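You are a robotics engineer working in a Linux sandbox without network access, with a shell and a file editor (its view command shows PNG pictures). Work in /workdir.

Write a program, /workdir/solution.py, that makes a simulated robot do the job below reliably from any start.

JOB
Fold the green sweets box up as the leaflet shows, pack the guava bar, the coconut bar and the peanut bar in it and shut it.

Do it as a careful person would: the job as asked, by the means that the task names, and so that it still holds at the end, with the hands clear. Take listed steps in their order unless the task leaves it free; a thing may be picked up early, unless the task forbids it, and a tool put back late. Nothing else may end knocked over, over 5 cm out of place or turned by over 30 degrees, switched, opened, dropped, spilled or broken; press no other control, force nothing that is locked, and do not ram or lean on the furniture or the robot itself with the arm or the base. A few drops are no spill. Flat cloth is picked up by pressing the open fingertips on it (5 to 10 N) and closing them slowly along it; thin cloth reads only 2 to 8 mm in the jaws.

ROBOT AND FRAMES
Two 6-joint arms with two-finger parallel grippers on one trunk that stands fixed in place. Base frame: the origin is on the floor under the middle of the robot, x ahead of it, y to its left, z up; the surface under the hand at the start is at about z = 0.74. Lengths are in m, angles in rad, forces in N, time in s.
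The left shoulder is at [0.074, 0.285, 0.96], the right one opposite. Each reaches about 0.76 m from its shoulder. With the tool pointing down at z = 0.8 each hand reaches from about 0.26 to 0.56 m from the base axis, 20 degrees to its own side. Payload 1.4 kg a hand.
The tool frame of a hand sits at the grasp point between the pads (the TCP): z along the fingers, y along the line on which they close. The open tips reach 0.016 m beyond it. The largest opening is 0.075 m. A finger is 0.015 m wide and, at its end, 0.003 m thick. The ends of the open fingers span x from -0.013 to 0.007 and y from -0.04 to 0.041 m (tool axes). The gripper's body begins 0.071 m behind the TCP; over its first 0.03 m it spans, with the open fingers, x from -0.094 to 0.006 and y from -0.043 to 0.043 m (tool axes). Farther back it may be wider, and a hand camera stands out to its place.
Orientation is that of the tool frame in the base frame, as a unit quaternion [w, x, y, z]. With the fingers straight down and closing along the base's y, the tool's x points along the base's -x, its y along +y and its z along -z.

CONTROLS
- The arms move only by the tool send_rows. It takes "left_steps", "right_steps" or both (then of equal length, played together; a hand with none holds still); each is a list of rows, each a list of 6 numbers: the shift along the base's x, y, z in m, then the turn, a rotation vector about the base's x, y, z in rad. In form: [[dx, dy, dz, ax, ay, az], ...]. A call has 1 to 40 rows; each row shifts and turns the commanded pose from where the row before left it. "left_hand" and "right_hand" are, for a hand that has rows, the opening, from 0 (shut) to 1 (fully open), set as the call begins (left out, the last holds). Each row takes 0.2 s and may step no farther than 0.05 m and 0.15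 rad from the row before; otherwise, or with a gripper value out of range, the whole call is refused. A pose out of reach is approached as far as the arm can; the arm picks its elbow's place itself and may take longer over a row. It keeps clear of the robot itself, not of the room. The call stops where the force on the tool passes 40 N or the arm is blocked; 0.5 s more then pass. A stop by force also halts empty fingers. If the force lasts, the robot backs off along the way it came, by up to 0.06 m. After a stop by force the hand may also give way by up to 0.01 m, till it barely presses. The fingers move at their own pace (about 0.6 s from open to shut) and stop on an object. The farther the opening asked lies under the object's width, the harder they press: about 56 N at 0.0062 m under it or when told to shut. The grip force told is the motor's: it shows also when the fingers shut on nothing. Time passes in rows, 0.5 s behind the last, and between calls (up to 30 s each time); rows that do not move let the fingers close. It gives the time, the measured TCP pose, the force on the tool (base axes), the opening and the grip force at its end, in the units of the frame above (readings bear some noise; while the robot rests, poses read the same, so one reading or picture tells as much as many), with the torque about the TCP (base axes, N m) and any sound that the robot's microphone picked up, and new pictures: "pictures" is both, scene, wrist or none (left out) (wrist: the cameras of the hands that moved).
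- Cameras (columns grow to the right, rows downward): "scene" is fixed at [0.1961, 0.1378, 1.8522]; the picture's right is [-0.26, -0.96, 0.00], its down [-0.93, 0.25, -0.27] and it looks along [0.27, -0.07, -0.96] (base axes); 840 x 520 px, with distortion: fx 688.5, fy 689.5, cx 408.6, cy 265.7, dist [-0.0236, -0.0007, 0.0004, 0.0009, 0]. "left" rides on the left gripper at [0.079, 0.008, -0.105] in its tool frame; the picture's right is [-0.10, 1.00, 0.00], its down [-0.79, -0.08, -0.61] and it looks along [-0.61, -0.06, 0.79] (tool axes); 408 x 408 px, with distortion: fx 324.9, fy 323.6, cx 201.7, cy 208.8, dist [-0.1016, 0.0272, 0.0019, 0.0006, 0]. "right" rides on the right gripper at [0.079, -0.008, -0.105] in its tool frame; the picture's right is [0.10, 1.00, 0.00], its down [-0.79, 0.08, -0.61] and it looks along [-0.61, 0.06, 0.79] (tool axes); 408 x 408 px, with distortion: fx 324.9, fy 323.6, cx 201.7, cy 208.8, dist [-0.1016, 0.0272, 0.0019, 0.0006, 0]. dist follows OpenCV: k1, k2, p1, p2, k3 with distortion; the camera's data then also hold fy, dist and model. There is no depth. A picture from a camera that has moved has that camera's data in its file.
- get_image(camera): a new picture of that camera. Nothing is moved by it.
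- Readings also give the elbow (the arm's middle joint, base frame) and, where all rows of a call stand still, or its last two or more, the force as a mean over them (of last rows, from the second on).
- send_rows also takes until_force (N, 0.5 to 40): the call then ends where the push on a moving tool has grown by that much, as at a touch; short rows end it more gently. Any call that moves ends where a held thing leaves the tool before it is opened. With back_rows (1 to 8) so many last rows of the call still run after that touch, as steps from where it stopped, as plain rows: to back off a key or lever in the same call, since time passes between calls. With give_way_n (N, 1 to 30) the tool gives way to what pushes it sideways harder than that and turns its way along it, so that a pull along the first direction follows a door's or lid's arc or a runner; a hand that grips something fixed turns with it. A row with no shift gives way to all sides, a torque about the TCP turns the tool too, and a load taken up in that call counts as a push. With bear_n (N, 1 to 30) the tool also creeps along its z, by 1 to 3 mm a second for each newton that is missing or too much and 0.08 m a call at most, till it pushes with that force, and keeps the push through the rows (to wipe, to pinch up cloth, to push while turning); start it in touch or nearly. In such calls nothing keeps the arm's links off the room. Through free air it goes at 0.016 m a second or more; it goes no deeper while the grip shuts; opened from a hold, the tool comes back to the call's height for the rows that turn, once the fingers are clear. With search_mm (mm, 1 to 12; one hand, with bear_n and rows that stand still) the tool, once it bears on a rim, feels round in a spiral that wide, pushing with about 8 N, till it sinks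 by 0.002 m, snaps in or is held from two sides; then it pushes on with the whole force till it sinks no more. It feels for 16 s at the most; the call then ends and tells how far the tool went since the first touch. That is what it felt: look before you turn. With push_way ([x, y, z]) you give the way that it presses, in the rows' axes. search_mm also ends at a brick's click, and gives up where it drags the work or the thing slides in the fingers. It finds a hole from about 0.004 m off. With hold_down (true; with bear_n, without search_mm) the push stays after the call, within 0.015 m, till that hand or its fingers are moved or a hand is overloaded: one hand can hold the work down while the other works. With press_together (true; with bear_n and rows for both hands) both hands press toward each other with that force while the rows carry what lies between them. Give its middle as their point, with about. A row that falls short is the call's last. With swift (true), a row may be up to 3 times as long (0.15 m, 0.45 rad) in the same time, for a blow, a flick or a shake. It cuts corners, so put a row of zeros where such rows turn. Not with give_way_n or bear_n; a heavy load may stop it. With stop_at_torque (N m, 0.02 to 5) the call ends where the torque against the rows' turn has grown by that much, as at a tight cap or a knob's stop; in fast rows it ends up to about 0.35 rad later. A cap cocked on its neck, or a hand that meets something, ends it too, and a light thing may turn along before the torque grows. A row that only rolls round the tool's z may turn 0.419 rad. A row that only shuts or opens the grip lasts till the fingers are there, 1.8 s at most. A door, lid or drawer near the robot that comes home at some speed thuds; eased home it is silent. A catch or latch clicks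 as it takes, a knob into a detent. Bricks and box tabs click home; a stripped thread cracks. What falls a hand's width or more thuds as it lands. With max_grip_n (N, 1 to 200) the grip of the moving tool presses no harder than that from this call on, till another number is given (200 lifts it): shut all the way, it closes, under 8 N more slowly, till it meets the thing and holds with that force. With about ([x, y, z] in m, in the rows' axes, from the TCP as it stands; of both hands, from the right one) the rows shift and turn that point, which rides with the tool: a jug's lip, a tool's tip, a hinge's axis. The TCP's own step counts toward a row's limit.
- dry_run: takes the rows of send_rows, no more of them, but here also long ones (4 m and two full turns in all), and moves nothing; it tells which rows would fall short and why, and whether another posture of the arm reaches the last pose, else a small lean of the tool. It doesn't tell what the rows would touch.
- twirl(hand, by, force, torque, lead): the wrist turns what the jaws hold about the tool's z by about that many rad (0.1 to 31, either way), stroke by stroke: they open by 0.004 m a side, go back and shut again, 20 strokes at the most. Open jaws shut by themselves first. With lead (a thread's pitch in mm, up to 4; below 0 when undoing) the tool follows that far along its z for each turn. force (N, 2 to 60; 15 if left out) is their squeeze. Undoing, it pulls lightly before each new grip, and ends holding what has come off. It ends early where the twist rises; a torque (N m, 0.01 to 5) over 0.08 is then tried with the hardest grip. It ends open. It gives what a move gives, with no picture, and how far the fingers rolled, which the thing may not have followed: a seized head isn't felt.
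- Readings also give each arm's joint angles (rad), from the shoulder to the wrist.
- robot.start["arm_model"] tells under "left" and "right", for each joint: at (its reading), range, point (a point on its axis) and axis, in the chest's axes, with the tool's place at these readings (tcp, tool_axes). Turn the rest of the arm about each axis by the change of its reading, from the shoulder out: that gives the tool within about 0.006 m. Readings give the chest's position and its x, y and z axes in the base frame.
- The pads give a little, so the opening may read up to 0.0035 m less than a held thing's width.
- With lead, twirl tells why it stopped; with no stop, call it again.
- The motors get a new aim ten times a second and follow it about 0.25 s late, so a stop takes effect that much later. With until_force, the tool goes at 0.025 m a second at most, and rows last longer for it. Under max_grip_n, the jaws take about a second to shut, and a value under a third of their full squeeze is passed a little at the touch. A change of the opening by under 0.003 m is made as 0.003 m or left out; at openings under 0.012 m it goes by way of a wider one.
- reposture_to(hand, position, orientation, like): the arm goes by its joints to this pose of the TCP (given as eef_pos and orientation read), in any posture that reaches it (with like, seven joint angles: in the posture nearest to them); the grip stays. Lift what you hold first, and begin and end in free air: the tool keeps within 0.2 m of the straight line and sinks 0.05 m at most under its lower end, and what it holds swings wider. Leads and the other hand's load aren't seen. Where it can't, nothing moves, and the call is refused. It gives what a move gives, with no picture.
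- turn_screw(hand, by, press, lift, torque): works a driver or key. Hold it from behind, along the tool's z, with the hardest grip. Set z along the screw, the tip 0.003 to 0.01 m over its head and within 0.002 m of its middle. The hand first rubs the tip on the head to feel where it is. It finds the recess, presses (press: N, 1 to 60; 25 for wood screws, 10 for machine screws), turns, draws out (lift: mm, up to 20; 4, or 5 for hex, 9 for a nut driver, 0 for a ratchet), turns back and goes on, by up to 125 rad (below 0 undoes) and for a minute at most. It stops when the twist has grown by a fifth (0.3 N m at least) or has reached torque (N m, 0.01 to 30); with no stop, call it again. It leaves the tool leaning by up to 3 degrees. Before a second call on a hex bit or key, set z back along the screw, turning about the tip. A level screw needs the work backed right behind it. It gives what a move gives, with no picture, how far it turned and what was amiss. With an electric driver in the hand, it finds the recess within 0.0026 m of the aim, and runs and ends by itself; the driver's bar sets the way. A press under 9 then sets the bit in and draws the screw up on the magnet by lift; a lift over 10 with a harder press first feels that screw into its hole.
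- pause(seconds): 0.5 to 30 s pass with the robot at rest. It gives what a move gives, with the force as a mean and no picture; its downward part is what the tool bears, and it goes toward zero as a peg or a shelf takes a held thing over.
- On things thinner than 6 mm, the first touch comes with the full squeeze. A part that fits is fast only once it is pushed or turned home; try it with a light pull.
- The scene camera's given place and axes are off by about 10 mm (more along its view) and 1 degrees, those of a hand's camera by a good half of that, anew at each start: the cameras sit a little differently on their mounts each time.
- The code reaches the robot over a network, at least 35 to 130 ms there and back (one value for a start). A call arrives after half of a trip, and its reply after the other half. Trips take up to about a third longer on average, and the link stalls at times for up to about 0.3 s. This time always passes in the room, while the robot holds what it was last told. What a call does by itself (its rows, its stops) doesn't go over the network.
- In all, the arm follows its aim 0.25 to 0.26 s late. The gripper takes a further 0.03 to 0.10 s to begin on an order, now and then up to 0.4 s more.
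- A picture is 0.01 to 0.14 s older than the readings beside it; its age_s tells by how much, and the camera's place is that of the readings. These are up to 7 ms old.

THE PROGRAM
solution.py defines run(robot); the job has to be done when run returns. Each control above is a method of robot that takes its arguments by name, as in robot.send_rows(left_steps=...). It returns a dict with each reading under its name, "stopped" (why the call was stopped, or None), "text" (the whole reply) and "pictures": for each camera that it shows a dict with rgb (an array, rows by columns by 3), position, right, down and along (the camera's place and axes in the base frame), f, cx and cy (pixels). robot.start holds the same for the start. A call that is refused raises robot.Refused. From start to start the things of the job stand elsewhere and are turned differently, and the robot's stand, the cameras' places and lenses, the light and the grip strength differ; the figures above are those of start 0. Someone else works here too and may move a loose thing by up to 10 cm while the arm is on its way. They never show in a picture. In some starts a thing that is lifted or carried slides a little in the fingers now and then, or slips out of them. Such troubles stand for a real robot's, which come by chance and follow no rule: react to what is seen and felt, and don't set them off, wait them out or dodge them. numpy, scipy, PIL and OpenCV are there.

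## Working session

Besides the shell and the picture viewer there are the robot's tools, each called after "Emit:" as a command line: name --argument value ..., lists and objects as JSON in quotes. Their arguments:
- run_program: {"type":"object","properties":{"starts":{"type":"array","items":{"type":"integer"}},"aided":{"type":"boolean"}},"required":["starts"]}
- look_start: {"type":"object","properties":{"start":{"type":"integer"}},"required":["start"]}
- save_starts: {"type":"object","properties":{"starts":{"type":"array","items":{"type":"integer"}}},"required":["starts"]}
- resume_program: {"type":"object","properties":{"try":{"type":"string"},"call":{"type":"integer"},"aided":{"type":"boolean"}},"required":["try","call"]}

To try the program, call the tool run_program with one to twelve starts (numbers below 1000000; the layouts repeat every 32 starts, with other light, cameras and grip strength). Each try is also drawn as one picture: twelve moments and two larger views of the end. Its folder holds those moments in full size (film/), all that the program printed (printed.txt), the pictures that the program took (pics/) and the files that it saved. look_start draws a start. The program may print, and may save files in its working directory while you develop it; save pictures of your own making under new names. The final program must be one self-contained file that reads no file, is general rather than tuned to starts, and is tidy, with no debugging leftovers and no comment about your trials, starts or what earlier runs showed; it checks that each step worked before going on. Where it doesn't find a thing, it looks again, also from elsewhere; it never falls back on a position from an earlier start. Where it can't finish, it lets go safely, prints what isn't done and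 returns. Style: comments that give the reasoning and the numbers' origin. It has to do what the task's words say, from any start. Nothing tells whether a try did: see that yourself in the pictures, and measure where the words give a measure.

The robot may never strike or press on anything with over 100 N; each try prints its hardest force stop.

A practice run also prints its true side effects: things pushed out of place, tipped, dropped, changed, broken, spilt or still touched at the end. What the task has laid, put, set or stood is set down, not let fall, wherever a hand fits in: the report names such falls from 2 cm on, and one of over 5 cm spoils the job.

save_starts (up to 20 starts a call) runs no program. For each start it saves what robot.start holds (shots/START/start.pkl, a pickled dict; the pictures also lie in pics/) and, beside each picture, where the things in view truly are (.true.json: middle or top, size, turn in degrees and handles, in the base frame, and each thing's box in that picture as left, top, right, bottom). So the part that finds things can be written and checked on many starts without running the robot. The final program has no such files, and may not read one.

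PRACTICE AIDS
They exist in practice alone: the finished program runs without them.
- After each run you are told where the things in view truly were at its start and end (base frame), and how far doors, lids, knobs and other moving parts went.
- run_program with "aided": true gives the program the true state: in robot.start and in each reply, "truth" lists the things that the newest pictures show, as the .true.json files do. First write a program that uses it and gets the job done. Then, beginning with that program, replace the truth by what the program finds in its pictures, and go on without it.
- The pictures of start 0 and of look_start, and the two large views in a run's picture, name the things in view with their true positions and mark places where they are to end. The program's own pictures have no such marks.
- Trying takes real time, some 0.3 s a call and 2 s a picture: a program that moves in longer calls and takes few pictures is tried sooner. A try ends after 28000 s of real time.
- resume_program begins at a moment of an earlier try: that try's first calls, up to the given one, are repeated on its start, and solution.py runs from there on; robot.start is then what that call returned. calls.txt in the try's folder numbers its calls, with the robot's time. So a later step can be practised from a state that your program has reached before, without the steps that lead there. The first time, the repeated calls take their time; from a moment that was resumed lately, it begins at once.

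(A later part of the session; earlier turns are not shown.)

```bash
cd /workdir && cat src/70_fold* src/90_run*
```

```text
# ---------------------------------------------------------------- folding
#
# A crease springs back to about 0.64 of its greatest bend less 10 degrees, and friction holds it within
# 19 degrees of that. So a panel stays upright once it has been bent to about 150 degrees.

def pry(job, arm, crease, x, edge, pitch):
    """Lift the free edge of a flat panel far enough for a fingertip to get under it later.

    One open finger stands on the next panel and holds it down. The other one, on the table, closes on
    the card's cut edge, and takes it along as the hand rocks over on the first.
    """
    job.working = {crease: 17}
    worker, out = Hand(job, arm), vec(0, np.sign(edge), 0)
    heel, upright = vec(x, edge, CARD) - out * 70, hand(180, pitch)

    def rocked(angle, up=-1, force=25, share=0.75):
        """`share` of the force rests on the standing finger."""
        tilt = turn(cross(out, UP) * np.radians(angle))
        half = tilt @ out * 37.5
        return pose(heel + half + UP * up, tilt @ upright, -force * UP, cross(half * (2 * share - 1), force * UP))

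    flat, top = -2.3, 38            # at first the outer finger is lower by the card's thickness
    worker.approach(rocked(flat, 80, 0), rocked(flat, 30, 0), opening=75)
    worker.go(rocked(flat, 6, 0), step=8)
    worker.settle()
    # A sliding fingertip chatters, which adds 10 N; and the squeeze must stay within the standing finger's friction.
    worker.go(rocked(flat, force=0), rocked(flat, force=19), step=6)
    worker.go(opening=58, max_grip_n=9, wait=7)
    if arm.width < 61:
        raise Trouble("the finger missed the card's edge")
    worker.go(rocked(flat, share=0.9), ramp=7)
    worker.go(rocked(flat, share=1), *(rocked(angle, share=1.1) for angle in np.linspace(5, top, 4)), step=5,
              opening=58, max_grip_n=13)
    worker.go(rocked(top, force=12, share=1), opening=75, max_grip_n=200, wait=1)
    worker.go(rocked(top, 0, 0), rocked(0.7 * top, 15, 0), rocked(0, 60, 0), step=15, ramp=7)


def raise_walls(job):
    """Bend the front wall far inward and keep it there, which holds the blank while the back wall follows."""
    now, job.working = job.box.angles, {"front": 88, "back": 82, "lid": 0, "tuck": 18} | {("front ear", s): -25 for s in SIDES}
    left, right = Hand(job, job.left), Hand(job, job.right)

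    def at(x, y, z, lean):
        return pose((x, y, z), hand(180, 0, lean))

    def against(panel, x, y, angles, lean, force=0, off=2):
        place, inward = on_panel(panel, x, y, angles, off)
        return pose((*place[:2], max(place[2], 3)), hand(180, 0, lean), inward * force)

    def on_front(angle, out=42, lean=-45, force=3):
        return against("front", 30, -56.6 - out, {"front": angle}, lean, force)

    def on_back(angle, out, lean, force, lid=0):
        return against("lid" if lid else "back", 0, 56.6 + out, {"back": angle, "lid": lid}, lean, force)

    right.hold_down(0, 35, hand(180, 0, 35), 20)
    left.approach(at(30, -135, 90, -45), at(30, -135, 50, -45), opening=0)
    left.go(at(30, -130, 10, -48), step=15)
    left.settle()
    left.go(at(30, -124, 4, -48), at(30, -107, 4, -48), step=6)
    left.go(on_front(24, 52, -48, 2), *(on_front(angle, 45) for angle in (38, 50, 70, 90)), *map(on_front, (110, 130, 150, 165)),
            on_front(175, 35, -52, 10), step=10)
    if job.left.pose()[0][2] < 11:
        raise Trouble("the front wall did not come along")
    job.box = job.box.bent({"front": 148})
    right.lift_off(40)

    # The fingertip gets under the tuck flap, carries it up with lid and back wall, and slides down to that wall.
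    beyond = against("tuck", 0, 298, now, 52, off=16)
    right.approach(at(0, 200, beyond[0][2] + 65, 40), shifted(beyond, z=32))
    right.go(beyond, step=15)
    right.go(against("tuck", 0, 290, now, 52, off=18), against("tuck", 0, 272, now, 52, off=12), step=4)
    rising = ((3, 3, 9), (10, 8, 6), (20, 12, 3), (30, 14, 2), (45, 15, 2), (60, 15, 2), (75, 15, 2))
    right.go(*(against("tuck", 0, 272, {"back": back, "lid": lid, "tuck": 22}, 52, 1, off)
               for back, lid, off in rising if back > now["back"]), step=15)
    right.go(on_back(80, 160, 52, 1.4, lid=13), on_back(85, 100, 52, 2.2, lid=10), on_back(90, 50, 50, 4.4), step=15)
    right.go(on_back(105, 50, 45, 4.4), on_back(120, 50, 40, 4.4), on_back(133, 50, 30, 6), step=10)
    left.go(on_front(175, 35, -47, 10), step=8)             # leaning less, it leaves the lid more room
    right.go(on_back(140, 52, 25, 10), on_back(150, 52, 20, 15), step=8, wait=25)
    right.go(on_back(140, 52, 25, 5), on_back(125, 52, 35, 1), on_back(100, 52, 45, 0), on_back(70, 52, 58, 0), step=12)
    right.go(at(0, 180, 90, 50), at(0, 260, 150, 20))
    left.go(on_front(145, force=4), *(on_front(angle, force=0) for angle in (120, 95, 70)), at(30, -110, 80, -40), step=12)


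# For an ear's angle: how to turn the hand (body, leans) so that it keeps clear of the walls, the lid and its wing.
EAR_HANDS = {"front ear": np.array([(0, 12, 10, -17), (45, 25, 15, -8), (90, 32, 15, 0), (120, 35, 12, 0),
                                    (165, 35, 10, 0)]),
             "back ear": np.array([(-35, 70, 38, -10), (0, 65, 38, -6), (30, 50, 36, -6), (60, 35, 33, -12),
                                   (90, 22, 25, -20), (120, 18, 10, -22), (165, 18, 0, -25)])}


def ears_to_fold(job, side):
    return [ear for ear in EAR_HANDS if job.box.angles[ear, side] < 68]


def fold_ears(job, side):
    """Swing the ears of one side inward with a fingertip, while the other hand holds the other side down."""
    worker, holder = hands_at(job, side)
    job.working = {(ear, side): 90 for ear in EAR_HANDS} | {wall: job.box.angles[wall] - 8 for wall in ("front", "back")}

    def on_ear(ear, angle, off=5, force=0, out=40):
        y = 56.6 + 24 if ear == "back ear" else -56.6 - 18     # a higher push would tip the wall before the ear
        place, inward = on_panel((ear, RIGHT), 79.8 + out, y, job.box.angles | {(ear, RIGHT): angle}, off)
        angles, *turns = EAR_HANDS[ear].T
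        return pose((*place[:2], max(place[2], 16)), hand(*(np.interp(angle, angles, column) for column in turns)), inward * force)

    holder.hold_down(125, -8, hand(150, 30, -12))
    for ear in ears_to_fold(job, side):
        first = min(-25, job.box.angles[ear, side] - 5)
        outside = on_ear(ear, first, 12, out=75)
        worker.approach(shifted(outside, x=35, y=-12, z=50), outside, step=25, opening=0)
        worker.go(on_ear(ear, first, 12), step=25)
        worker.go(*(on_ear(ear, angle, force=1.5 + angle / 100) for angle in (-15, 0, 20, 45, 70, 90, 110, 130, 145, 155)),
                  step=10, wait=15)
        clear = on_ear(ear, 45, 10, out=70)
        worker.go(on_ear(ear, 140, force=1), on_ear(ear, 115), on_ear(ear, 90, 8), on_ear(ear, 60, 10), clear, step=15)
        worker.go(shifted(clear, x=50, z=55))
    holder.lift_off(60)


def on_inner(outer, top, inner, leans, opening=0, out=None, force=1.2):
    """The inner finger on a side's inner wall, `out` from its crease, or with its flank under the wall's edge."""
    slant = np.radians(max(0, 106 - leans[0] - outer - top - inner))
    angles = {("outer", RIGHT): outer, ("top", RIGHT): top, ("inner", RIGHT): inner}
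    place, inward = on_panel(("inner", RIGHT), 152.9 + (out or 61.7 - 25 * np.cos(slant)), -8, angles,
                             2 + 25 * np.sin(slant))
    axes = hand(90, *leans)
    return pose(place + axes[:, 1] * np.sign(axes[0, 1]) * opening / 2, axes,
                inward * force * (1 if inward[0] < 0 else UP))


def raise_side(job, side):
    """Bend a flat side up so that it stays off the table. One hand tips the box to let a fingertip under it."""
    worker, holder = hands_at(job, side)
    job.working = {("outer", side): 35, ("top", side): 4, ("inner", side): 3} | ({} if job.locked else {"front": 88})
    held, low = holder.pinch_front(28), hand(90, 48, -10)
    worker.go(pose((255, -22, 110), low), pose((255, -22, 60), low), pose((240, -22, 20), low), opening=0)
    worker.settle()
    holder.go(shifted(held, z=30), step=10)
    worker.go(pose((232, -22, 7), low), pose((198, -22, 6), low), step=7)
    holder.go(held, shifted(held, force=-12 * UP), step=8, wait=1)
    worker.go(on_inner(12, 4, 4, (48, -10)), on_inner(25, 8, 8, (48, -12)), step=8)
    rising = [on_inner(40, 10, 8, (48, -15)), on_inner(56, 10, 8, (42, -20)), on_inner(76, 10, 8, (35, -20))]
    worker.go(*rising, step=14, wait=3)
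    worker.go(*(shifted(key) for key in rising[1::-1]), pose((215, -8, 50), low), pose((255, -22, 110), low), step=20)
    holder.let_go()


def pinch_back_ear(holder):
    """Take the back ear, swung 18 degrees outward to pass the front ear, and set the back wall upright by it."""
    def on_ear(back):
        place = on_panel(("back ear", RIGHT), 79.8 + 38, 56.6 + 29, {"back": back, ("back ear", RIGHT): 72}, -CARD / 2)[0]
        return pose(place, rot_x(back - 90) @ rot_z(18) @ hand(90, 0, -43))

    holder.pinch(on_ear(holder.job.box.angles["back"]), 45)
    holder.go(on_ear(90), step=5)
    holder.job.box = holder.job.box.bent({"back": 90, ("back ear", holder.side): 72})


def roll_over(worker):
    """Bend a raised side upright, over the ears and down inside, till it hangs between the open fingers."""
    outer, top, inner = (worker.job.box.angles[name, worker.side] for name in ("outer", "top", "inner"))

    def on_outer(angle, lean, off=2):
        place, axes = on_panel(("outer", RIGHT), 83.2 + 45, -8, {("outer", RIGHT): angle}, off)[0], hand(90, lean, -25)
        return pose(place - axes[:, 1] * np.sign(axes[0, 1]) * 29, axes)

    if top + inner < 60:
        low = hand(90, 48, -10)
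        worker.approach(pose((255, -8, 110), low), pose((225, -8, 40), low), opening=0)
        worker.go(on_inner(12, 4, 4, (48, -10)), on_inner(25, 8, 8, (48, -12)), on_inner(40, 10, 8, (48, -15)),
                  on_inner(56, 10, 8, (42, -20)), step=14)
        # The fingers open: the outer one backs the outer wall while the inner one bends the rest over and down.
        worker.go(on_inner(60, 10, 8, (42, -20), 58), opening=58, step=12)
        worker.go(on_inner(78, 10, 8, (35, -25), 58), on_inner(90, 12, 8, (28, -30), 58, force=2),
                  on_inner(90, 38, 10, (18, -33), 58, force=3.5), step=12)
    else:
        # A side that has been rolled before is curled already, and only has to be set upright.
        first = max(25, outer - 25)
        worker.approach(shifted(on_outer(first, 45, 12), x=40, z=80), shifted(on_outer(first, 45, 12), x=20), opening=58)
        worker.go(on_outer(first, 45), on_outer(75, 40), on_outer(90, 25), step=10)
    worker.go(on_inner(90, 62, 14, (8, -30), 58, 38, 3.5), on_inner(90, 66, 36, (4, -28), 58, 41, 3), step=9)
    worker.go(on_inner(90, 70, 55, (2, -28), 50, 45, 3), opening=50, step=8)
    worker.go(on_inner(90, 78, 64, (0, -28), 42, 50, 2), opening=42, step=8)


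def fold_side(job, side):
    """Roll a raised side over the ears, squeeze it double, and draw its two tabs into the floor's slots."""
    worker, holder = hands_at(job, side)
    job.working = {("outer", side): 55, ("top", side): 55, ("inner", side): 65}     # as it springs open if not fast
    if job.locked:
        holder.pinch_front(28)
    else:
        job.working |= {"back": 90, "front": 90, ("back ear", -side): 72}
        pinch_back_ear(holder)
    holder.press(12)
    roll_over(worker)

    def astride(x, z, force=0):
        return pose((x, -3, z), hand(90, 0, -28), -force * UP)

    worker.go(astride(72, 10), opening=36, step=6)
    for height, grip in ((12, 8), (28, 12), (28, 6), (28, 15)):
        worker.go(astride(79, height), opening=0, max_grip_n=200, wait=4)
        if not 2 * CARD < worker.arm.width < 5 * CARD:
            raise Trouble("the side wall did not fold double")
        holder.press(0)
        # With a light grip the fingers slide down the wall, and friction takes its inner half along.
        worker.go(opening=0, max_grip_n=grip, wait=2)
        for force in (10, 15, 20, 25):
            if job.clicks < 2 and worker.arm.pose()[0][2] > 8:
                worker.go(astride(79, height, force), ramp=5, wait=1)
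        worker.go(astride(79, height), ramp=8)
        if job.clicks >= 2:
            break
        worker.go(astride(79, 28), opening=15, max_grip_n=200, step=8)
    if not job.clicks:
        raise Trouble("the side wall's tabs did not click")
    job.lock(side)
    worker.go(opening=35, max_grip_n=200, wait=2)
    worker.go(shifted(astride(80, 90), y=-39), step=15)
    holder.let_go(24)


def fold_wing(job, side):
    """Swing a wing of the standing lid inward, and squeeze it against the lid to set its crease."""
    worker, holder = hands_at(job, side)
    job.working = {("wing", side): 88, "lid": 0}

    def on_wing(angle, out, lid, body, force=0, off=3):
        """The front finger on the wing; the other stays behind the lid, and backs it."""
        place, inward = on_panel(("wing", RIGHT), 72.1 + out, 171.4, {"back": 90, "lid": lid, ("wing", RIGHT): angle}, off)
        return pose(place + rot_z(body) @ vec(0, 29, 0), rot_z(body) @ hand(0, 50), inward * force)

    def astride(opening, inward=40):
        return pose(on_panel("lid", 72.1 - inward, 171.4, {"back": 90, "lid": -2}, 2)[0] - (0, opening / 2, 0), hand(0, 50))

    holder.pinch_front(10)
    holder.press(12)
    outside = on_wing(0, 70, -4, 8, off=18)
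    worker.approach(pose((175, 0, 130), outside[1]), pose((165, outside[0][1] - 10, 110), outside[1]), opening=58, step=25)
    worker.go(on_wing(0, 44, -4, 8, off=14), step=25)
    worker.settle()
    worker.go(on_wing(0, 44, -2, 10), on_wing(20, 44, 10, 12, 1.5), on_wing(45, 40, 11, 10, 2), on_wing(70, 37, 6, 3, 2.5),
              on_wing(90, 35, 0, 0, 2.5), on_wing(110, 35, -3, 0, 2.5), on_wing(125, 36, -4, 0, 2.5), step=10)
    for opening, wait in ((30, 1), (13, 4), (28, 1)):
        worker.go(astride(opening), opening=opening, step=10, wait=wait)
    worker.go(astride(28, 10), astride(28, -20), step=8)
    worker.go(pose((170, 50, 130), outside[1]), pose((175, 0, 130), outside[1]))
    holder.let_go()


def bend_tuck(job):
    """Take the tuck flap by its end and turn it about its crease. A mere push would bend the lid instead."""
    worker, now = Hand(job, job.right), job.box.angles
    job.working = {"lid": 0, "tuck": 50}

    def on_tuck(lid, tuck, most, force=0):
        place = on_panel("tuck", 0, 229.1 + 32, {"back": 90, "lid": lid, "tuck": tuck}, -CARD / 2)[0]
        return pose(place, rot_x(min(lid + tuck, most)) @ hand(180, 30), -force * UP)

    # Fingers that come in level would bring the wrist too near the robot's body.
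    worker.pinch(on_tuck(now["lid"], now["tuck"], 65), 55)
    keys = np.linspace((now["lid"], now["tuck"]), (0, 98), 6)[1:]
    worker.go(*(on_tuck(lid, tuck, 92, 2.5) for lid, tuck in keys), step=8, wait=5)
    worker.go(on_tuck(0, 60, 92), step=8)
    worker.let_go(45)


def shut_lid(job):
    """Hold the tuck flap far bent between the fingers while the lid swings over, and press the lid home."""
    (worker, backstop), now = hands_at(job, RIGHT), job.box.angles
    job.working = {"lid": 90, "tuck": 88}

    def fingers(place, finger, opening, pitch, force):
        """The front (-1) or the rear (1) fingertip at this place, with the fingers pitched backward."""
        return pose(place - rot_x(pitch) @ vec(0, finger * opening / 2, 0), rot_x(pitch) @ hand(180, 22), force)

    def on_tuck(lid, tuck, opening, out=34, force=3, off=1):
        place = on_panel("tuck", 0, 229.1 + out, {"back": 90, "lid": lid, "tuck": tuck}, off)[0]
        return fingers(place, -1, opening, np.interp(lid, (0, 10, 32, 42, 67), (10, 3, 3, 11, 33)), -force * UP)

    def on_lid(lid, opening, pitch, force=2):
        place, inward = on_panel("lid", 0, 193, {"back": 90, "lid": lid}, 1)
        return fingers(place, 1, opening, pitch, inward * force)

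    # The light box would slide away from the push on the flap, so the other hand stands behind it.
    behind, aside = pose((10, 68, 16), hand(90, 58)), pose((160, 70, 110), hand(90, 40, -10))
    job.travel(backstop.arm, backstop.placed(aside), opening=0)
    backstop.approach(shifted(behind, 100, 10, 25))
    backstop.go(shifted(behind, y=9), behind, step=12)
    backstop.settle()

    if now["lid"] < 72:
        over = shifted(on_tuck(now["lid"], now["tuck"], 60, 40, off=10), z=20)
        job.travel(worker.arm, worker.placed(shifted(over, x=100, z=25)), opening=60)
        worker.approach(over, step=25)
        # While the lid is upright it bears the push like a strut; once it leans, it would give way before the flap.
        worker.go(on_tuck(now["lid"], now["tuck"], 60, 40, 0), on_tuck(3, 75, 60, 38), step=8)
        worker.insist(on_tuck(5, 90, 60, 38), on_tuck(8, 108, 60, 36), step=8)
        worker.insist(on_tuck(20, 115, 44), opening=44, step=8)
        worker.insist(on_tuck(32, 115, 39), opening=39, step=8)
        # The fingers may open only when the flap's edge is down behind the front wall.
        worker.insist(*(on_tuck(lid, 115, 39) for lid in (42, 52, 60, 67)), step=7)
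        worker.go(on_lid(69, 50, 20, 4), opening=50, step=6, ramp=8)
    else:
        job.travel(worker.arm, worker.placed(on_lid(55, 60, 8, 0)), opening=60)
    worker.go(on_lid(78, 60, 8), on_lid(90, 60, 0), on_lid(90, 60, 0, 8), opening=60, step=6)
    worker.go(*(on_lid(lid, 60, 0, 0) for lid in (90, 84, 70)), step=4)
    worker.go(pose((40, -60, 140), hand(180, 22)))
    backstop.go(shifted(behind, y=9), shifted(behind, 100, 10, 25), aside, step=20)


# ---------------------------------------------------------------- the job

def prepare(job):
    """Find everything, make room, lay the blank crosswise and calibrate the arms there."""
    job.retry("find the blank", Job.get_bearings)
    choose_stations(job)
    job.ensure("lay the blank crosswise", lambda: is_at(job, job.crosswise), slide_blank, tries=9)
    job.retry("calibrate the arms", lambda job: job.calibrate(job.find_bars(), job.LOOKS))
    make_room(job, needed_room(job, job.box.spot[None]))


def stands(job, *creases, least, most=115):
    return all(least < job.box.angles[crease] < most for crease in creases)


def fold_walls(job):
    for _ in range(3):
        for arm, crease, x, edge, pitch in ((job.left, "front", -28, -119.4, 16), (job.right, "tuck", 0, 286.3, 0)):
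            job.ensure(f"lift the {crease}'s edge", lambda: job.box.angles[crease] > 11,
                       lambda job: pry(job, arm, crease, x, edge, pitch))
        job.attempt("raise the walls", raise_walls)
        if stands(job, "front", "back", least=55):
            return
    raise Trouble("it did not work to raise the walls")


def set_straight(job):
    """Bring the box within reach of both hands, its lid pointing away. A lowered lid leaves nothing to take it by."""
    job.ensure("set the box straight", lambda: is_at(job, job.lengthwise, 24, 7) or job.box.angles["lid"] > 20, carry_box)


def fold_sides(job):
    job.find_bars()
    make_room(job, needed_room(job))
    for side in SIDES:
        job.ensure("fold the ears in", lambda: not ears_to_fold(job, side), lambda job: fold_ears(job, side), set_straight)
    for side in SIDES:
        job.ensure("raise a side", lambda: job.box.angles["outer", side] > 18, lambda job: raise_side(job, side), set_straight)
        job.ensure("fold a side wall", lambda: ("outer", side) in job.locked, lambda job: fold_side(job, side), set_straight)


def pack_bars(job):
    for name in BARS:
        job.ensure(f"pack the {name} bar", lambda: name in job.packed, lambda job: pack(job, name),
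                   before=set_straight, after=Job.find_bars, tries=6)


def shut_box(job):
    def shut():
        """Nothing may stand out of the box's outline: 3 degrees would raise the lid's edge by 6 mm."""
        return job.box.angles["lid"] > 87 and job.box.angles["tuck"] > 70

    def step(job):
        lid, tuck = job.box.angles["lid"], job.box.angles["tuck"]
        (shut_lid if (lid > 72 and tuck > 70) or (lid < 30 and tuck > 40) else bend_tuck)(job)

    for side in SIDES:
        job.ensure("fold a wing in", lambda: stands(job, ("wing", side), least=78), lambda job: fold_wing(job, side), set_straight)
    job.ensure("shut the lid", shut, step, set_straight, tries=8)


def run(robot):
    job = Job(robot)
    steps = [("lay the blank ready", prepare), ("raise the front and back walls", fold_walls),
             ("fold the side walls", fold_sides), ("pack the bars", pack_bars), ("shut the box", shut_box)]
    for number, (_, step) in enumerate(steps):
        try:
            step(job)
        except Trouble as trouble:
            job.withdraw()
            print(f"Stopped: {trouble}. Not done: {'; '.join(what for what, _ in steps[number:])}.")
            return
    print("The box is folded, packed and shut.")
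```

```bash
cd /workdir && cat src/50_job.py src/40_move.py
```

```text
# ---------------------------------------------------------------- keeping track of things

class Job(Rig):
    """What the robot knows of the things on the table, and the looking that keeps it up to date."""

    def __init__(self, robot):
        super().__init__(robot)
        self.box, self.table = Box(0, 0, 0), None
        self.crosswise = self.lengthwise = None     # the spots at which the box is worked on
        self.bars = {}              # those on the table
        self.packed = {}            # those in the box, as points in its frame
        self.surveys = 0
        self.locked = set()         # creases that the finished side walls hold fast
        self.working = {}           # the creases that the present step bends, and their expected angles
        self.tips, self.sightings = {}, []

    # ---- where the hands may go

    def heights(self, without=None):
        """A map of how high things stand, a little widened."""
        heights = np.where(self.table.room > 8, 0, UNKNOWN)
        for thing in (self.box, *(bar for name, bar in self.bars.items() if name != without)):
            points = thing.points()
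            np.maximum.at(heights, cell_of(points), np.where(points[:, 2] > 2 * CARD, points[:, 2] + 3, 0))
        return ndimage.maximum_filter(heights, 3)

    def allows(self, arm, goal, heights, opening=75, give=3):
        """Whether the hand reaches this pose and is clear of everything there."""
        camera = goal[0] + goal[1] @ arm.bracket[0]
        if camera[0] < np.interp(camera[2], (100, 125, 250), (205, 170, 100)):
            return False            # the robot keeps a low camera that far ahead of its body
        return too_low(goal, heights, opening) <= 0 and arm.solve(goal[:2], give=give) is not None

    def travel(self, arm, goal, **options):
        """Go to a pose by way of a height that clears the bars and the box."""
        place, axes = arm.pose(arm.goal)
        heights = ndimage.maximum_filter(self.heights(), 7)
        heights[heights == UNKNOWN] = 0
        way = np.linspace(place, goal[0], 12) * (1, 1, 0)
        needed = max(too_low(pose(point, turned), heights) for point in way for turned in (axes, goal[1]))
        height = np.clip(needed + 25, 60, 265)
        over = pose((*goal[0][:2], max(goal[0][2], height)), goal[1])
        return self.move(arm, self.risen(arm, height), over, goal, **options)

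    def risen(self, arm, height):
        place, axes = arm.pose(arm.goal)
        return pose((*place[:2], max(place[2], height)), axes)

    def rest(self, arm):
        """Take a hand out of the other's way."""
        goal = pose((300, 420 * arm.side, 230), DOWN)
        if length(arm.pose(arm.goal)[0] - goal[0]) > 20:
            self.travel(arm, goal)

    def withdraw(self):
        """Set down or let go what the hands hold, draw the hands back along their fingers, and take them aside."""
        def ease(arm):
            place, axes = arm.pose(arm.goal)
            self.move(arm, pose((*place[:2], 8) if holds_bar(arm) else place, axes), step=8)

        def release(arm):
            arm.carries = None
            self.move(arm, opening=arm.width + 14, max_grip_n=200, wait=2)

        def draw_back(arm):
            place, axes = arm.pose(arm.goal)
            if place[2] < 170:
                self.move(arm, pose(place + 60 * unit(UP * 0.3 - axes[:, 2]), axes), step=12)

        # A stop leaves the command up to 10 mm off, hence the settling.
        for arm in sorted(self.arms, key=lambda arm: -arm.pose()[0][2]):
            for stage in (ease, release, draw_back, draw_back, self.rest, self.settle):
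                with suppress(Trouble):         # the next stage starts from wherever the hand has got to
                    stage(arm)

    # ---- looking

    def survey(self):
        """Views of the whole table, from higher up than the box's lid can stand, and from other places each time."""
        views, aside = [], (0, 30, -30)[self.surveys % 3]
        self.surveys += 1
        self.move_both(*([self.risen(arm, 200)] for arm in self.arms))
        for x, y, lean in ((250, 130, 8), (250, 380, 8), (380, 380, -10), (380, 130, -10)):
            stations = [[pose((x, y * arm.side + aside, 255), hand(0, lean))] for arm in self.arms]
            views += self.move_both(*stations, opening=75, look=True)
        return views

    def doubts(self):
        """By how many degrees each crease may have moved unasked: friction holds it only within a band."""
        return {name: 5 if abs(angle) > 6 else 2 for name, angle in self.box.angles.items() if name not in self.locked}

    def look(self, expected):
        """Take the hands to either side of the box, and see where it is and how the expected creases stand."""
        guesses = self.box.bent(expected), self.box
        x, y, yaw = self.box.spot
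        tall = [point[1] for guess in guesses for point in guess.faces() if point[2] > 100]
        stations = []
        for arm in self.arms:
            out = max([170] + [(end - y) * arm.side + 100 for end in tall])
            axes = hand(-0.5 * arm.side * heading(vec(90, out)), -15, 15 * arm.side)
            stations.append([self.risen(arm, 100), pose((np.clip(x - 90, 280, 340), y + arm.side * out, 190), axes)])
        views = self.move_both(*stations, opening=75, look=True)
        fit = self.see(views, guesses, expected)
        if not fit.holds():
            fit = self.see(views, [search_box(views, box, yaw + np.arange(-60, 61, 4)) for box in guesses], expected)
        if not fit.holds():
            views = self.survey()
            fit = self.see(views, [search_box(views, box, range(0, 360, 4)) for box in guesses], expected)
        if not fit.holds(0.5):
            raise Trouble("the box is not to be seen")
        self.box = fit.box.bent({"lid": min(fit.box.angles["lid"], 90)})       # flush, it has no outline of its own

    def see(self, views, guesses, unsure):
        """The best fit of the box to the views. Creases that are unsure, or seem amiss, are tried at other angles."""
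        doubts = self.doubts() | dict.fromkeys(unsure, 8)
        best, tried = max((fit_box(views, guess, doubts) for guess in guesses), key=lambda fit: fit.score), set()
        while crease := next((name for name in doubts if name not in tried and name in (*unsure, *best.amiss)), None):
            tried.add(crease)
            branches = [{name: guess.angles[name] for name in doubts if hangs_on(name, crease)} for guess in guesses]
            step = 10 if len(branches[0]) > 1 else 20       # a panel that carries others sweeps farther
            for angles in branches + [{crease: angle} for angle in range(-20, 125, step)]:
                if max(abs(angle - best.box.angles[name]) for name, angle in angles.items()) > step / 2:
                    trial = fit_box(views, best.box.bent(angles), doubts | {crease: 8}, reaches=(9, 6, 4, 3, 3))
                    best = trial if trial.score > best.score + 3 else best
        return best

    def confirm(self, views, loose=4):
        """Before or during a step: the box must still be where it was, within about `loose` mm."""
        fit = fit_box(views, self.box, self.doubts(), loose, reaches=(4 * loose, 2 * loose, 7, 5, 4, 3, 3))
        if fit.holds(0.5, 40):
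            self.box = Box(*fit.box.spot, self.box.angles)
        elif fit.missing > 60 and not fit.holds(0.3, 0):
            raise Trouble("the box is not where it was")

    def lock(self, side):
        """With a side's tabs home, all that it encloses stands square."""
        self.locked |= {"front", "back"} | {(name, side) for name in ("outer", "top", "inner", "front ear", "back ear")}
        self.box, self.working, self.clicks = self.box.bent(dict.fromkeys(self.locked, 90)), {}, 0

    # ---- trying things

    def tried(self, what, step):
        """Run a step, and get the hands clear if it goes wrong. Returns whether it ran to its end."""
        try:
            step(self)
            return True
        except Trouble as trouble:
            print(f"Trouble on the way to {what}: {trouble}.")
            self.withdraw()
            return False

    def attempt(self, what, step):
        """Run a step and see what has come of it. The step notes in `working` how its creases are to stand."""
        self.working = {}
        self.tried(what, step)
        self.retry("see the box", lambda job: job.look(job.working))
        self.working = {}

    def ensure(self, what, done, step, before=None, after=None, tries=4):
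        """Attempt a step till it is seen to be done."""
        for _ in range(tries):
            if before and not done():
                before(self)
            if not done():
                self.attempt(what, step)
                if after:
                    self.retry(what, after)
        if not done():
            raise Trouble(f"it did not work to {what}")

    def retry(self, what, step):
        if not any(self.tried(what, step) for _ in range(3)):
            raise Trouble(f"it did not work to {what}")

    # ---- calibrating

    # Hand turns like those of the work to come: the body's heading inward, the lean forward and outward.
    LOOKS = ((0, 0, 10), (-55, -10, 15), (60, -10, 28), (0, -30, 0), (0, -10, 45), (90, 0, 45), (-90, 0, 48),
             (-25, -15, 30), (90, -25, 22), (-70, -22, 0), (30, 5, 0))

    def calibrate(self, views, looks):
        """Look at the flat blank with each hand turned in these ways, and fit the arms' errors to all seen so far."""
        views, heights = list(views), ndimage.maximum_filter(self.heights(), 9)
        for arm in self.arms:
            self.rest(self.other(arm))
            shift, camera = arm.mount()
            middle = self.box.place + self.box.axes @ vec(0, 45, 0) + vec(0, 40 * arm.side, 0)
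            for body, forward, outward in looks:
                axes = hand(-body * arm.side, forward, outward * arm.side)
                place = middle - axes @ (shift + 300 * camera @ unit(vec(0, -0.3, 1)))
                place[2] = max(place[2], 90)
                home = unit(vec(400, 200 * arm.side, place[2]) - place)
                goals = (pose(place + home * distance, axes) for distance in range(0, 201, 40))
                goal = next((goal for goal in goals if self.allows(arm, goal, heights, give=8)), None)
                if goal:
                    views += self.move(arm, goal, opening=75, wait=1, look=True)
        self.rest(self.right)
        sightings = [sighting for view in views if (sighting := Sighting(view, self.box)).good]
        sets = self.sightings + [(self.box.spot, sightings)]
        spots, agree = calibrate(self.arms, sets, self.tips)
        if len(sightings) < len(views) / 2 or agree[-1] < 0.75:
            raise Trouble("the views of the blank do not agree")
        self.box, self.sightings = Box(*spots[-1]), sets

    def get_bearings(self):
        """Find the blank, the table's free room and the bars, and calibrate the arms roughly."""
        views = self.survey()
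        for arm in self.arms:
            own = [view for view in views if view.arm is arm]
            arm.table_colour, self.tips[arm] = table_colour(own), find_fingertips(own)
        self.box = search_box(views, Box(0, 0, 0), range(0, 360, 4))
        self.table = Table(views, self.box)
        self.calibrate(views, self.LOOKS[:3])
        self.table = Table(views, self.box)
        self.find_bars(views)

    def find_bars(self, views=None):
        """Find the bars that are not yet packed, in the box or on the table. Returns the views."""
        views = views or self.survey()
        local = (CELLS - self.box.place) @ self.box.axes
        inside = (np.abs(local[..., :2]) < (65, 45)).all(2) & bool(self.locked)
        in_reach = np.minimum(*(length(CELLS - arm.points[0] * (1, 1, 0)) for arm in self.arms)) < 700
        for name in BARS:
            if name not in self.packed:
                bar, contrast = search_bar(views, name, inside)
                if contrast > 1:    # a bar stands out by 1.7 or more, anything else in the box by 0.5 at most
                    self.packed[name] = (bar.points() - self.box.place) @ self.box.axes
                    self.bars.pop(name, None)
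                else:
                    self.bars[name] = search_bar(views, name, in_reach & (self.table.support > 15))[0]
        return views


class Hand:
    """One arm at work on the box. Its poses are given in the box's frame, and mirrored for the left side."""

    def __init__(self, job, arm, side=RIGHT):
        self.job, self.arm, self.side = job, arm, side

    def placed(self, local, box=None):
        (place, axes, push), box = local, box or self.job.box
        mirror = box.axes * (self.side, 1, 1)
        return pose(box.place + mirror @ place, mirror @ axes * (1, self.side, 1),
                    mirror @ push[:3], mirror @ push[3:] * self.side)

    def go(self, *poses, **options):
        return self.job.move(self.arm, *map(self.placed, poses), **options)

    def approach(self, *poses, **options):
        """Go to where a touch begins, and see from there that nobody has moved the box meanwhile."""
        self.job.confirm(self.go(*poses, look=True, **options))
        self.go(poses[-1])
        self.settle()

    def settle(self):
        self.job.settle(self.arm)

    def insist(self, *poses, **options):
        """Go through poses against card that gives way, and push harder till the hand is within 3 mm of the last."""
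        self.go(*poses, **options)
        for _ in range(4):
            place, axes = self.arm.pose(self.arm.goal)
            miss = place - self.arm.pose()[0]
            if length(miss) < 3:
                break
            # These are 0.7 of the arm's stiffness, in N a mm.
            self.job.move(self.arm, pose(place, axes, self.arm.push[:3] + np.clip(miss, -10, 10) * (0.12, 0.12, 0.35)))

    def hold_down(self, x, y, axes, force=18):
        """Press the shut fingertips on a flat panel."""
        self.approach(pose((x, y, 90), axes), pose((x, y, 28), axes), opening=0)
        self.go(pose((x, y, 1), axes), pose((x, y, 1), axes, -force * UP), step=6)

    def lift_off(self, up=50):
        place, axes = self.arm.pose(self.arm.goal)
        self.job.move(self.arm, pose(place, axes), pose(place + UP * up, axes), step=10, ramp=6)

    def pinch(self, local, opening):
        """Come in along the fingers, with them on either side of an upright panel, and shut them on it."""
        place, axes, _ = local
        self.job.travel(self.arm, self.placed(pose(place - axes[:, 2] * 130, axes)), opening=opening)
        self.approach(pose(place - axes[:, 2] * 70, axes))
        self.go(local, step=15)
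        self.settle()
        self.go(local, opening=0, wait=3)
        if not 0.5 < self.arm.width < 3 * CARD:
            raise Trouble("the fingers missed the card")

    def pinch_front(self, x, lean=45):
        """Take the front wall by its upper third, and set it upright. Returns the hand's pose."""
        axes, height = hand(180, lean), 50 if self.job.packed else 42      # two layers of bars are 37 mm high
        y = on_panel("front", x, -56.6 - height, self.job.box.angles, -CARD / 2)[0][1]
        self.pinch(pose((x, y, height), axes), 45)
        self.go(pose((x, -57, height), axes), step=6)
        return pose((x, -57, height), axes)

    def press(self, force):
        """Stay where the hand is, and push down with this force."""
        self.job.move(self.arm, pose(*self.arm.pose(self.arm.goal), -force * UP), ramp=6)

    def let_go(self, opening=30):
        place, axes = self.arm.pose(self.arm.goal)
        self.press(0)
        self.job.move(self.arm, opening=opening, wait=2)
        self.job.move(self.arm, pose(place - axes[:, 2] * 70, axes), step=15)
        self.job.move(self.arm, pose(place - axes[:, 2] * 130, axes))


def hands_at(job, side):
    """With the lid away from the robot: the hand on this side of the box, and the other."""
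    own, other = (job.right, job.left)[::side]
    return Hand(job, own, side), Hand(job, other, -side)


# ---------------------------------------------------------------- moving

def pose(place, axes, force=(0, 0, 0), torque=(0, 0, 0)):
    """Where the fingertips are to be, the tool's axes, and what they are to exert there (N and N mm)."""
    return vec(*place), axes, vec(*force, *torque)


def shifted(start, x=0, y=0, z=0, force=(0, 0, 0)):
    return pose(start[0] + (x, y, z), start[1], force)


class Rig:
    """Both arms: turns the poses that the hands are really to take into rows, and keeps the readings."""

    FAST = 35                       # mm a row through free air

    def __init__(self, robot):
        self.robot = robot
        self.left, self.right = self.arms = [Arm(name, robot.start) for name in ("left", "right")]
        self.clicks = 0

    def other(self, arm):
        return self.left if arm is self.right else self.right

    def path(self, arm, poses, step=FAST, ramp=4):
        """Joint readings and pushes along straight lines through the poses, by `step` mm and `ramp` N a row."""
        goals = [(arm.goal, arm.push)]
        place, axes = arm.pose(arm.goal)
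        here = np.r_[place, hand_angles(axes)]
        for place, axes, wanted in poses:
            there, push = np.r_[place, hand_angles(axes)], goals[-1][1]
            # A row may turn 8.6 degrees; slow moves turn more slowly in proportion.
            count = int(max(length((there - here)[:3]) / step, length((there - here)[3:]) / min(6.3, step * 0.7),
                            length((wanted - push)[:3]) / ramp)) + 1
            for share in np.arange(1, count + 1) / count:
                between = here + (there - here) * share
                q = arm.solve((between[:3], hand(*between[3:])), goals[-1][0])
                if q is None:
                    raise Trouble(f"the {arm.name} hand cannot reach {place.round()}")
                goals.append((q, push + (wanted - push) * share))
            here = there
        return goals[1:] or goals

    def play(self, goals, openings=(), wait=0, look=False, **options):
        """Run the arms' lists of goals together; with `look`, return their cameras' views at the end.

        An arm that is pressing on something takes part, so that it keeps its command.
        """
        goals = {arm: [(arm.goal, arm.push)] for arm in self.arms if arm.push.any()} | goals
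        options |= {arm.name + "_hand": float(np.clip(width / 75, 0, 1)) for arm, width in dict(openings).items()}
        total, done = max(map(len, goals.values())) + wait + look, 0
        while done < total:
            # Before the first row and after each: how many goals are done, and what the arms have been told.
            stages = [(done, {arm: (arm.goal, arm.push, arm.command) for arm in goals})]
            rows = {arm: [] for arm in goals}
            while done < total and len(stages) <= 36:
                steps = {arm: arm.advance(*path[min(done, len(path) - 1)]) for arm, path in goals.items()}
                # A row may step 0.05 m and 0.15 rad.
                parts = int(max(max(length(row[:3]) / 0.048, length(row[3:]) / 0.145) for row in steps.values())) + 1
                done += 1
                for left in range(parts, 0, -1):
                    told = {arm: command + (arm.command - command) / left for arm, (*_, command) in stages[-1][1].items()}
                    stages.append((done, {arm: (arm.goal, arm.push, told[arm]) for arm in goals}))
                    for arm in goals:
                        rows[arm].append((steps[arm] / parts).tolist())
            call = {arm.name + "_steps": rows[arm] for arm in goals} | options
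            reply, done = self.send(call | ({"pictures": "wrist"} if look and done == total else {}), stages)
        return [View(arm, reply["pictures"][arm.name]) for arm in goals] if look else None

    def send(self, call, stages):
        """Send rows, and keep track of the commands if the call ends early. Returns the reply and the goals done."""
        def end_at(row):
            done, told = stages[min(row, len(stages) - 1)]
            for arm, state in told.items():
                arm.goal, arm.push, arm.command = state
            return done

        try:
            reply = self.robot.send_rows(**call)
        except self.robot.Refused as refusal:
            end_at(0)
            raise Trouble(f"a move was refused: {refusal}")
        for arm in self.arms:
            arm.read(reply)
        self.clicks += (reply.get("heard") or "").count("click")
        if reply["stopped"]:
            # After a stop, the robot takes the measured poses for its commands.
            done = end_at(int((re.findall(r"row (\d+)", reply["stopped"]) or [1])[0]))
            for arm in stages[0][1]:
                arm.forget_command()
            # Card that springs out from between the fingers ends a call too; that does no harm.
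            if "left the tool" not in reply["stopped"] or any(arm.carries for arm in stages[0][1]):
                raise Trouble("a hand was stopped on its way")
            return reply, done - 1
        if short := re.search(r"\(row (\d+):.*?short by ([\d.]+) m and ([\d.]+) rad", reply["text"]):
            # A row that falls short is the call's last. A few degrees alone do not matter.
            done = end_at(int(short[1]))
            if float(short[2]) > 0.002 or float(short[3]) > 0.08:
                raise Trouble("a hand could not get where it was sent")
            return reply, done
        return reply, stages[-1][0]

    def move(self, arm, *poses, step=FAST, ramp=4, opening=None, **options):
        return self.play({arm: self.path(arm, poses, step, ramp)}, () if opening is None else {arm: opening}, **options)

    def move_both(self, lefts, rights, step=FAST, ramp=4, opening=None, **options):
        goals = {arm: self.path(arm, poses, step, ramp) for arm, poses in zip(self.arms, (lefts, rights))}
        return self.play(goals, () if opening is None else dict.fromkeys(self.arms, opening), **options)

    def settle(self, arm):
        """In free air: take out what the hand is off its goal, down to the 2 mm by which the joints stick."""
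        for _ in range(4):
            miss, distance = arm.goal - arm.q, length(arm.pose()[0] - arm.pose(arm.goal)[0])
            if distance < 2 and np.abs(miss).max() < 0.02:
                break
            if distance > 20:
                raise Trouble(f"something is in the {arm.name} hand's way")
            # Rows are steps from the last command, so the next one makes up for what is taken off it here.
            arm.command = arm.command - 0.6 * miss
            arm.lead = np.clip(arm.lead + 0.6 * miss, -arm.FRICTION, arm.FRICTION)
            self.move(arm)
```

```bash
cd /workdir && for s in 92 94 88; do echo == $s; cat runs/067_start$s/full.txt | cut -c1-200 | tail -n +8; done; echo == 89; head -30 runs/067_start89/full.txt | cut -c1-200; cat dev/x; cat dev/lib.py 2>/dev/null | head -120; ls dev
```

```text
== 92
96 parked p 381,471,-0
lay blank cros 100 t238 396,14,-179 d1,4,-0
cal 129 t354 398,14,-179 d3,4,-0 27
lift front's e 141 t394 396,13,-179 d2,4,0 F13
lift tuck's ed 152 t423 396,13,-179 d2,4,0 T19
raise walls 176 t483 397,-10,-177 d4,2,-0 F90 B82 RFE-18 RBE-8 LFE-18 LBE-8
set box straig 197 t549 410,-20,-90 d4,3,-0
fold ears in 217 t603 411,-19,-90 d5,5,0 F77 B66 RFE98 RBE91
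fold ears in 241 t670 411,-20,-90 d4,4,-0 LFE98 LBE92
raise side 267 t723 410,-16,-89 d5,5,1 F89 RO35
294 heard click, click
fold side wall 302 t783 407,-14,-91 d5,3,0 B89 RFE90 RO90 RT80 RI99 LBE73
(483/58) raise side 324 t822 408,-17,-91 d5,3,1 LBE88 LO36
369 heard click, click
(434/59) fold side wall 377 t903 411,-17,-92 d6,3,0 LFE90 LO90 LT80 LI99
(420/73) pack guava bar 400 t938 410,-16,-91 d5,4,1
415 STOP carry:12 stopped in row 12 (right hand): the held thing left the tool; the commanded pose is now the measured one
Trouble on the way to pack the coconut bar: a hand was stopped on its way.
(427/69) pack coconut b 426 t991 409,-16,-91 d4,4,1
(421/72) pack coconut b 456 t1045 410,-19,-91 d6,2,0
469 STOP pick_up:20 stopped in row 3 (left hand): the held thing left the tool; the commanded pose is now the measured one
Trouble on the way to pack the peanut bar: a hand was stopped on its way.
(423/69) pack peanut ba 479 t1092 409,-18,-91 d5,3,0
(418/71) pack peanut ba 505 t1145 409,-17,-91 d5,4,0
(438/56) fold wing in 535 t1203 409,-17,-91 d6,4,0 RW89
fold wing in 560 t1254 411,-19,-91 d7,3,0 LW87
shut lid 573 t1284 412,-16,-90 d6,3,-0 T43
(513/81) shut lid 608 t1340 416,-19,-89 d7,2,-0 L50 T49
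(411/67) shut lid 623 t1374 452,-24,-89 d7,2,-0 L38 T27
(371/90) shut lid 637 t1405 497,-26,-89 d8,3,0
shut lid 653 t1439 547,-31,-89 d10,3,0 T128!27
Trouble on the way to shut the lid: the fingers missed the card.
(498/64) shut lid 675 t1476 550,-26,-90 d9,5,0 T139!28
Trouble on the way to shut the lid: the fingers missed the card.
shut lid 690 t1509 556,-25,-88 d10,5,1 T133!28
Trouble on the way to shut the lid: the fingers missed the card.
shut lid 706 t1544 560,-24,-88 d10,4,0 T148!29
Stopped: it did not work to shut the lid. Not done: shut the box.
calls 712 t 1556.8
== 94
71 parked p 362,457,-1
lay blank cros 75 t195 391,27,-159 d-9,4,0
lay blank cros 79 t208 385,16,-179 d-10,5,1
84 bars g(436,328,-72)d(-20,4) c(384,-428,6) p(360,456,0)d(-21,6)
cal 109 t330 386,15,-179 d-9,4,1 28
lift front's e 124 t372 384,14,-179 d-10,3,1 F12
lift tuck's ed 140 t405 384,15,-179 d-9,4,1 T17
raise walls 166 t468 382,-3,-179 d-8,3,1 F91 B81 RFE-22 RBE-6 LFE-22 LBE-6
171 bars g(436,332,-72)d(-20,8) c(384,-428,6) p(360,456,0)d(-21,6)
set box straig 190 t534 409,-23,-90 d-7,3,1
fold ears in 210 t590 409,-22,-90 d-7,5,1 F79 B65 RFE98 RBE90
fold ears in 230 t652 409,-23,-90 d-7,3,1 F74 LFE98 LBE91
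raise side 256 t708 408,-16,-89 d-8,6,1 F90 RO34
283 heard click, click
fold side wall 291 t771 405,-13,-92 d-6,4,1 B89 RFE90 RO90 RT80 RI99 LBE75
raise side 312 t811 404,-18,-93 d-7,4,0 LBE88 LO35
336 heard click, click
(429/53) fold side wall 344 t866 407,-19,-93 d-6,3,1 LFE90 LO90 LT81 LI99
Trouble on the way to pack the guava bar: the guava bar is not where it was.
pack guava bar 354 t887 406,-18,-93 d-7,4,1
359 bars g(496,352,-72)d(-22,6) c(384,-428,6) p(364,456,0)
(435/63) pack guava bar 379 t945 407,-17,-93 d-6,5,1
384 bars c(384,-428,6) p(360,456,0)d(-21,6)
(427/72) pack coconut b 405 t999 406,-22,-92 d-6,4,1
410 bars p(360,456,0)d(-21,6)
(418/60) pack peanut ba 428 t1050 406,-21,-92 d-6,5,1
fold wing in 461 t1111 406,-21,-92 d-6,4,1 RW90
fold wing in 490 t1166 410,-23,-94 d-4,3,0 LW88
shut lid 505 t1198 411,-21,-93 d-5,3,1 T44
shut lid 536 t1252 410,-22,-93 d-4,3,0 L92 T88
The box is folded, packed and shut.
calls 536 t 1251.7
== 88
lift front's e 76 t264 370,8,-177 d-5,-18,-3 F12
lift tuck's ed 89 t295 369,7,-177 d-5,-19,-3 T17
raise walls 112 t355 372,-9,-175 d-4,-19,-3 F93 B81 RFE-30 RBE-5 LFE-30 LBE-5
117 bars g(360,320,0) c(260,-360,-60)d(-27,-14) p(528,320,6)d(4,-29)
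set box straig 136 t423 396,-23,-90 d-5,-21,-3 F88
fold ears in 159 t482 396,-21,-90 d-5,-19,-3 F82 B64 RFE98 RBE92
fold ears in 179 t546 396,-22,-90 d-6,-21,-3 F77 LFE98 LBE90
raise side 198 t594 399,-18,-89 d-4,-19,-3 F90 RO35
221 heard click, click
fold side wall 229 t654 399,-19,-91 d-4,-20,-3 B89 RFE90 RO90 RT81 RI98 LBE74
raise side 250 t694 396,-22,-92 d-6,-21,-3 LBE84!74 LO35 LT16!3 LI-10!1
273 heard click, click
fold side wall 281 t751 399,-23,-93 d-4,-22,-4 LFE90 LBE90 LO90 LT80 LI99
pack guava bar 301 t786 399,-21,-92 d-4,-20,-3
306 bars c(260,-360,-66)d(-27,-14) p(528,324,6)d(4,-25)
322 parked c 365,-364,-0
(439/58) pack coconut b 338 t864 397,-26,-91 d-4,-22,-3
343 bars p(528,324,6)d(4,-25)
353 STOP carry:12 stopped in row 11 (left hand): the held thing left the tool; the commanded pose is now the measured one
Trouble on the way to pack the peanut bar: a hand was stopped on its way.
pack peanut ba 364 t917 397,-25,-91 d-4,-21,-3
369 bars p(492,280,0)d(4,-25)
(445/57) pack peanut ba 388 t966 397,-24,-91 d-4,-20,-3
fold wing in 419 t1024 399,-24,-91 d-4,-19,-3 RW88
fold wing in 450 t1080 399,-26,-91 d-4,-21,-3 LW87
shut lid 462 t1110 402,-23,-90 d-4,-22,-3 T43
shut lid 494 t1164 403,-22,-91 d-3,-22,-4 L91 T88
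The box is folded, packed and shut.
calls 494 t 1163.8
== 89
cal 11 t33 486,-74,154 d20,4,0 8
11 bars g(276,620,0)d(-217,242) c(620,-360,66)d(20,5) p(488,216,54)d(17,-29)
W [ 390.  -20. -180.]
Trouble on the way to move the peanut bar aside: the peanut bar is out of reach.
23 bars g(288,620,-84)d(-205,242) c(620,-360,66)d(20,5) p(488,216,54)d(17,-29)
Trouble on the way to move the peanut bar aside: the peanut bar is out of reach.
36 bars g(264,568,0)d(-229,190) c(620,-360,66)d(20,5) p(488,216,54)d(17,-29)
Trouble on the way to move the peanut bar aside: the peanut bar is out of reach.
49 bars g(288,592,-90)d(-205,214) c(620,-360,66)d(20,5) p(500,212,72)d(29,-33)
Trouble on the way to move the peanut bar aside: the peanut bar is out of reach.
60 bars g(364,668,12)d(-129,290) c(620,-360,66)d(20,5) p(488,216,54)d(17,-29)
Trouble on the way to move the peanut bar aside: the peanut bar is out of reach.
71 bars g(264,568,12)d(-229,190) c(620,-360,66)d(20,5) p(488,216,54)d(17,-29)
Trouble on the way to lay the blank crosswise: the peanut bar is in the way.
lay blank cros 81 t217 487,-73,154 d21,5,0
Trouble on the way to move the peanut bar aside: the peanut bar is out of reach.
93 bars g(288,596,-90)d(-205,218) c(620,-360,66)d(20,5) p(488,216,54)d(17,-29)
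Trouble on the way to move the peanut bar aside: the peanut bar is out of reach.
105 bars g(396,696,-90)d(-97,318) c(620,-360,66)d(20,5) p(488,216,54)d(17,-29)
Trouble on the way to move the peanut bar aside: the peanut bar is out of reach.
118 bars g(264,568,12)d(-229,190) c(620,-360,66)d(20,5) p(488,216,54)d(17,-29)
Trouble on the way to move the peanut bar aside: the peanut bar is out of reach.
131 bars g(288,592,-90)d(-205,214) c(620,-360,66)d(20,5) p(500,212,72)d(29,-33)
Trouble on the way to move the peanut bar aside: the peanut bar is out of reach.
143 bars g(252,636,12)d(-241,258) c(620,-360,66)d(20,5) p(488,216,54)d(17,-29)
Trouble on the way to lay the blank crosswise: the peanut bar is in the way.
lay blank cros 150 t384 487,-73,154 d21,5,0
Trouble on the way to move the peanut bar aside: the peanut bar is out of reach.
162 bars g(268,568,0)d(-225,190) c(620,-360,66)d(20,5) p(488,216,54)d(17,-29)
Trouble on the way to move the peanut bar aside: the peanut bar is out of reach.
#!/bin/bash
cd /workdir; { echo "exec(open('/workdir/dev/ld.py').read())"; cat; } > /tmp/an$$.py; OPENBLAS_NUM_THREADS=1 python /tmp/an$$.py; rm /tmp/an$$.py
ba0.py
barset.py
bartest.py
base.py
bk.py
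build.sh
cal0.py
cal1.py
col0.py
d1.py
dry.py
e
e1.py
e10.py
e11.py
e12.py
e13.py
e14.py
e15.py
e16.py
e17.py
e18.py
e19.py
e2.py
e20.py
e3.py
e4.py
e5.py
e6.py
e7.py
e8.py
e9.py
ed.py
f1.py
fake.py
fit0.py
fr0.py
g1.py
g2.py
g3.py
g4.py
g5.py
g6.py
g7.py
g8.py
geo.py
hand.py
hooks.py
kin.py
lay.py
ld.py
mini.py
mk.sh
mont.py
reach.py
real.py
rect0.py
rp.py
st0.py
st1.py
t1.py
t2.py
t3.py
t4.py
t5.py
t6.py
tcal.py
tip0.py
tip1.py
tl.py
top.py
tr.py
trunk.py
ts.py
wrap.py
x
x1.py
xp.py
```

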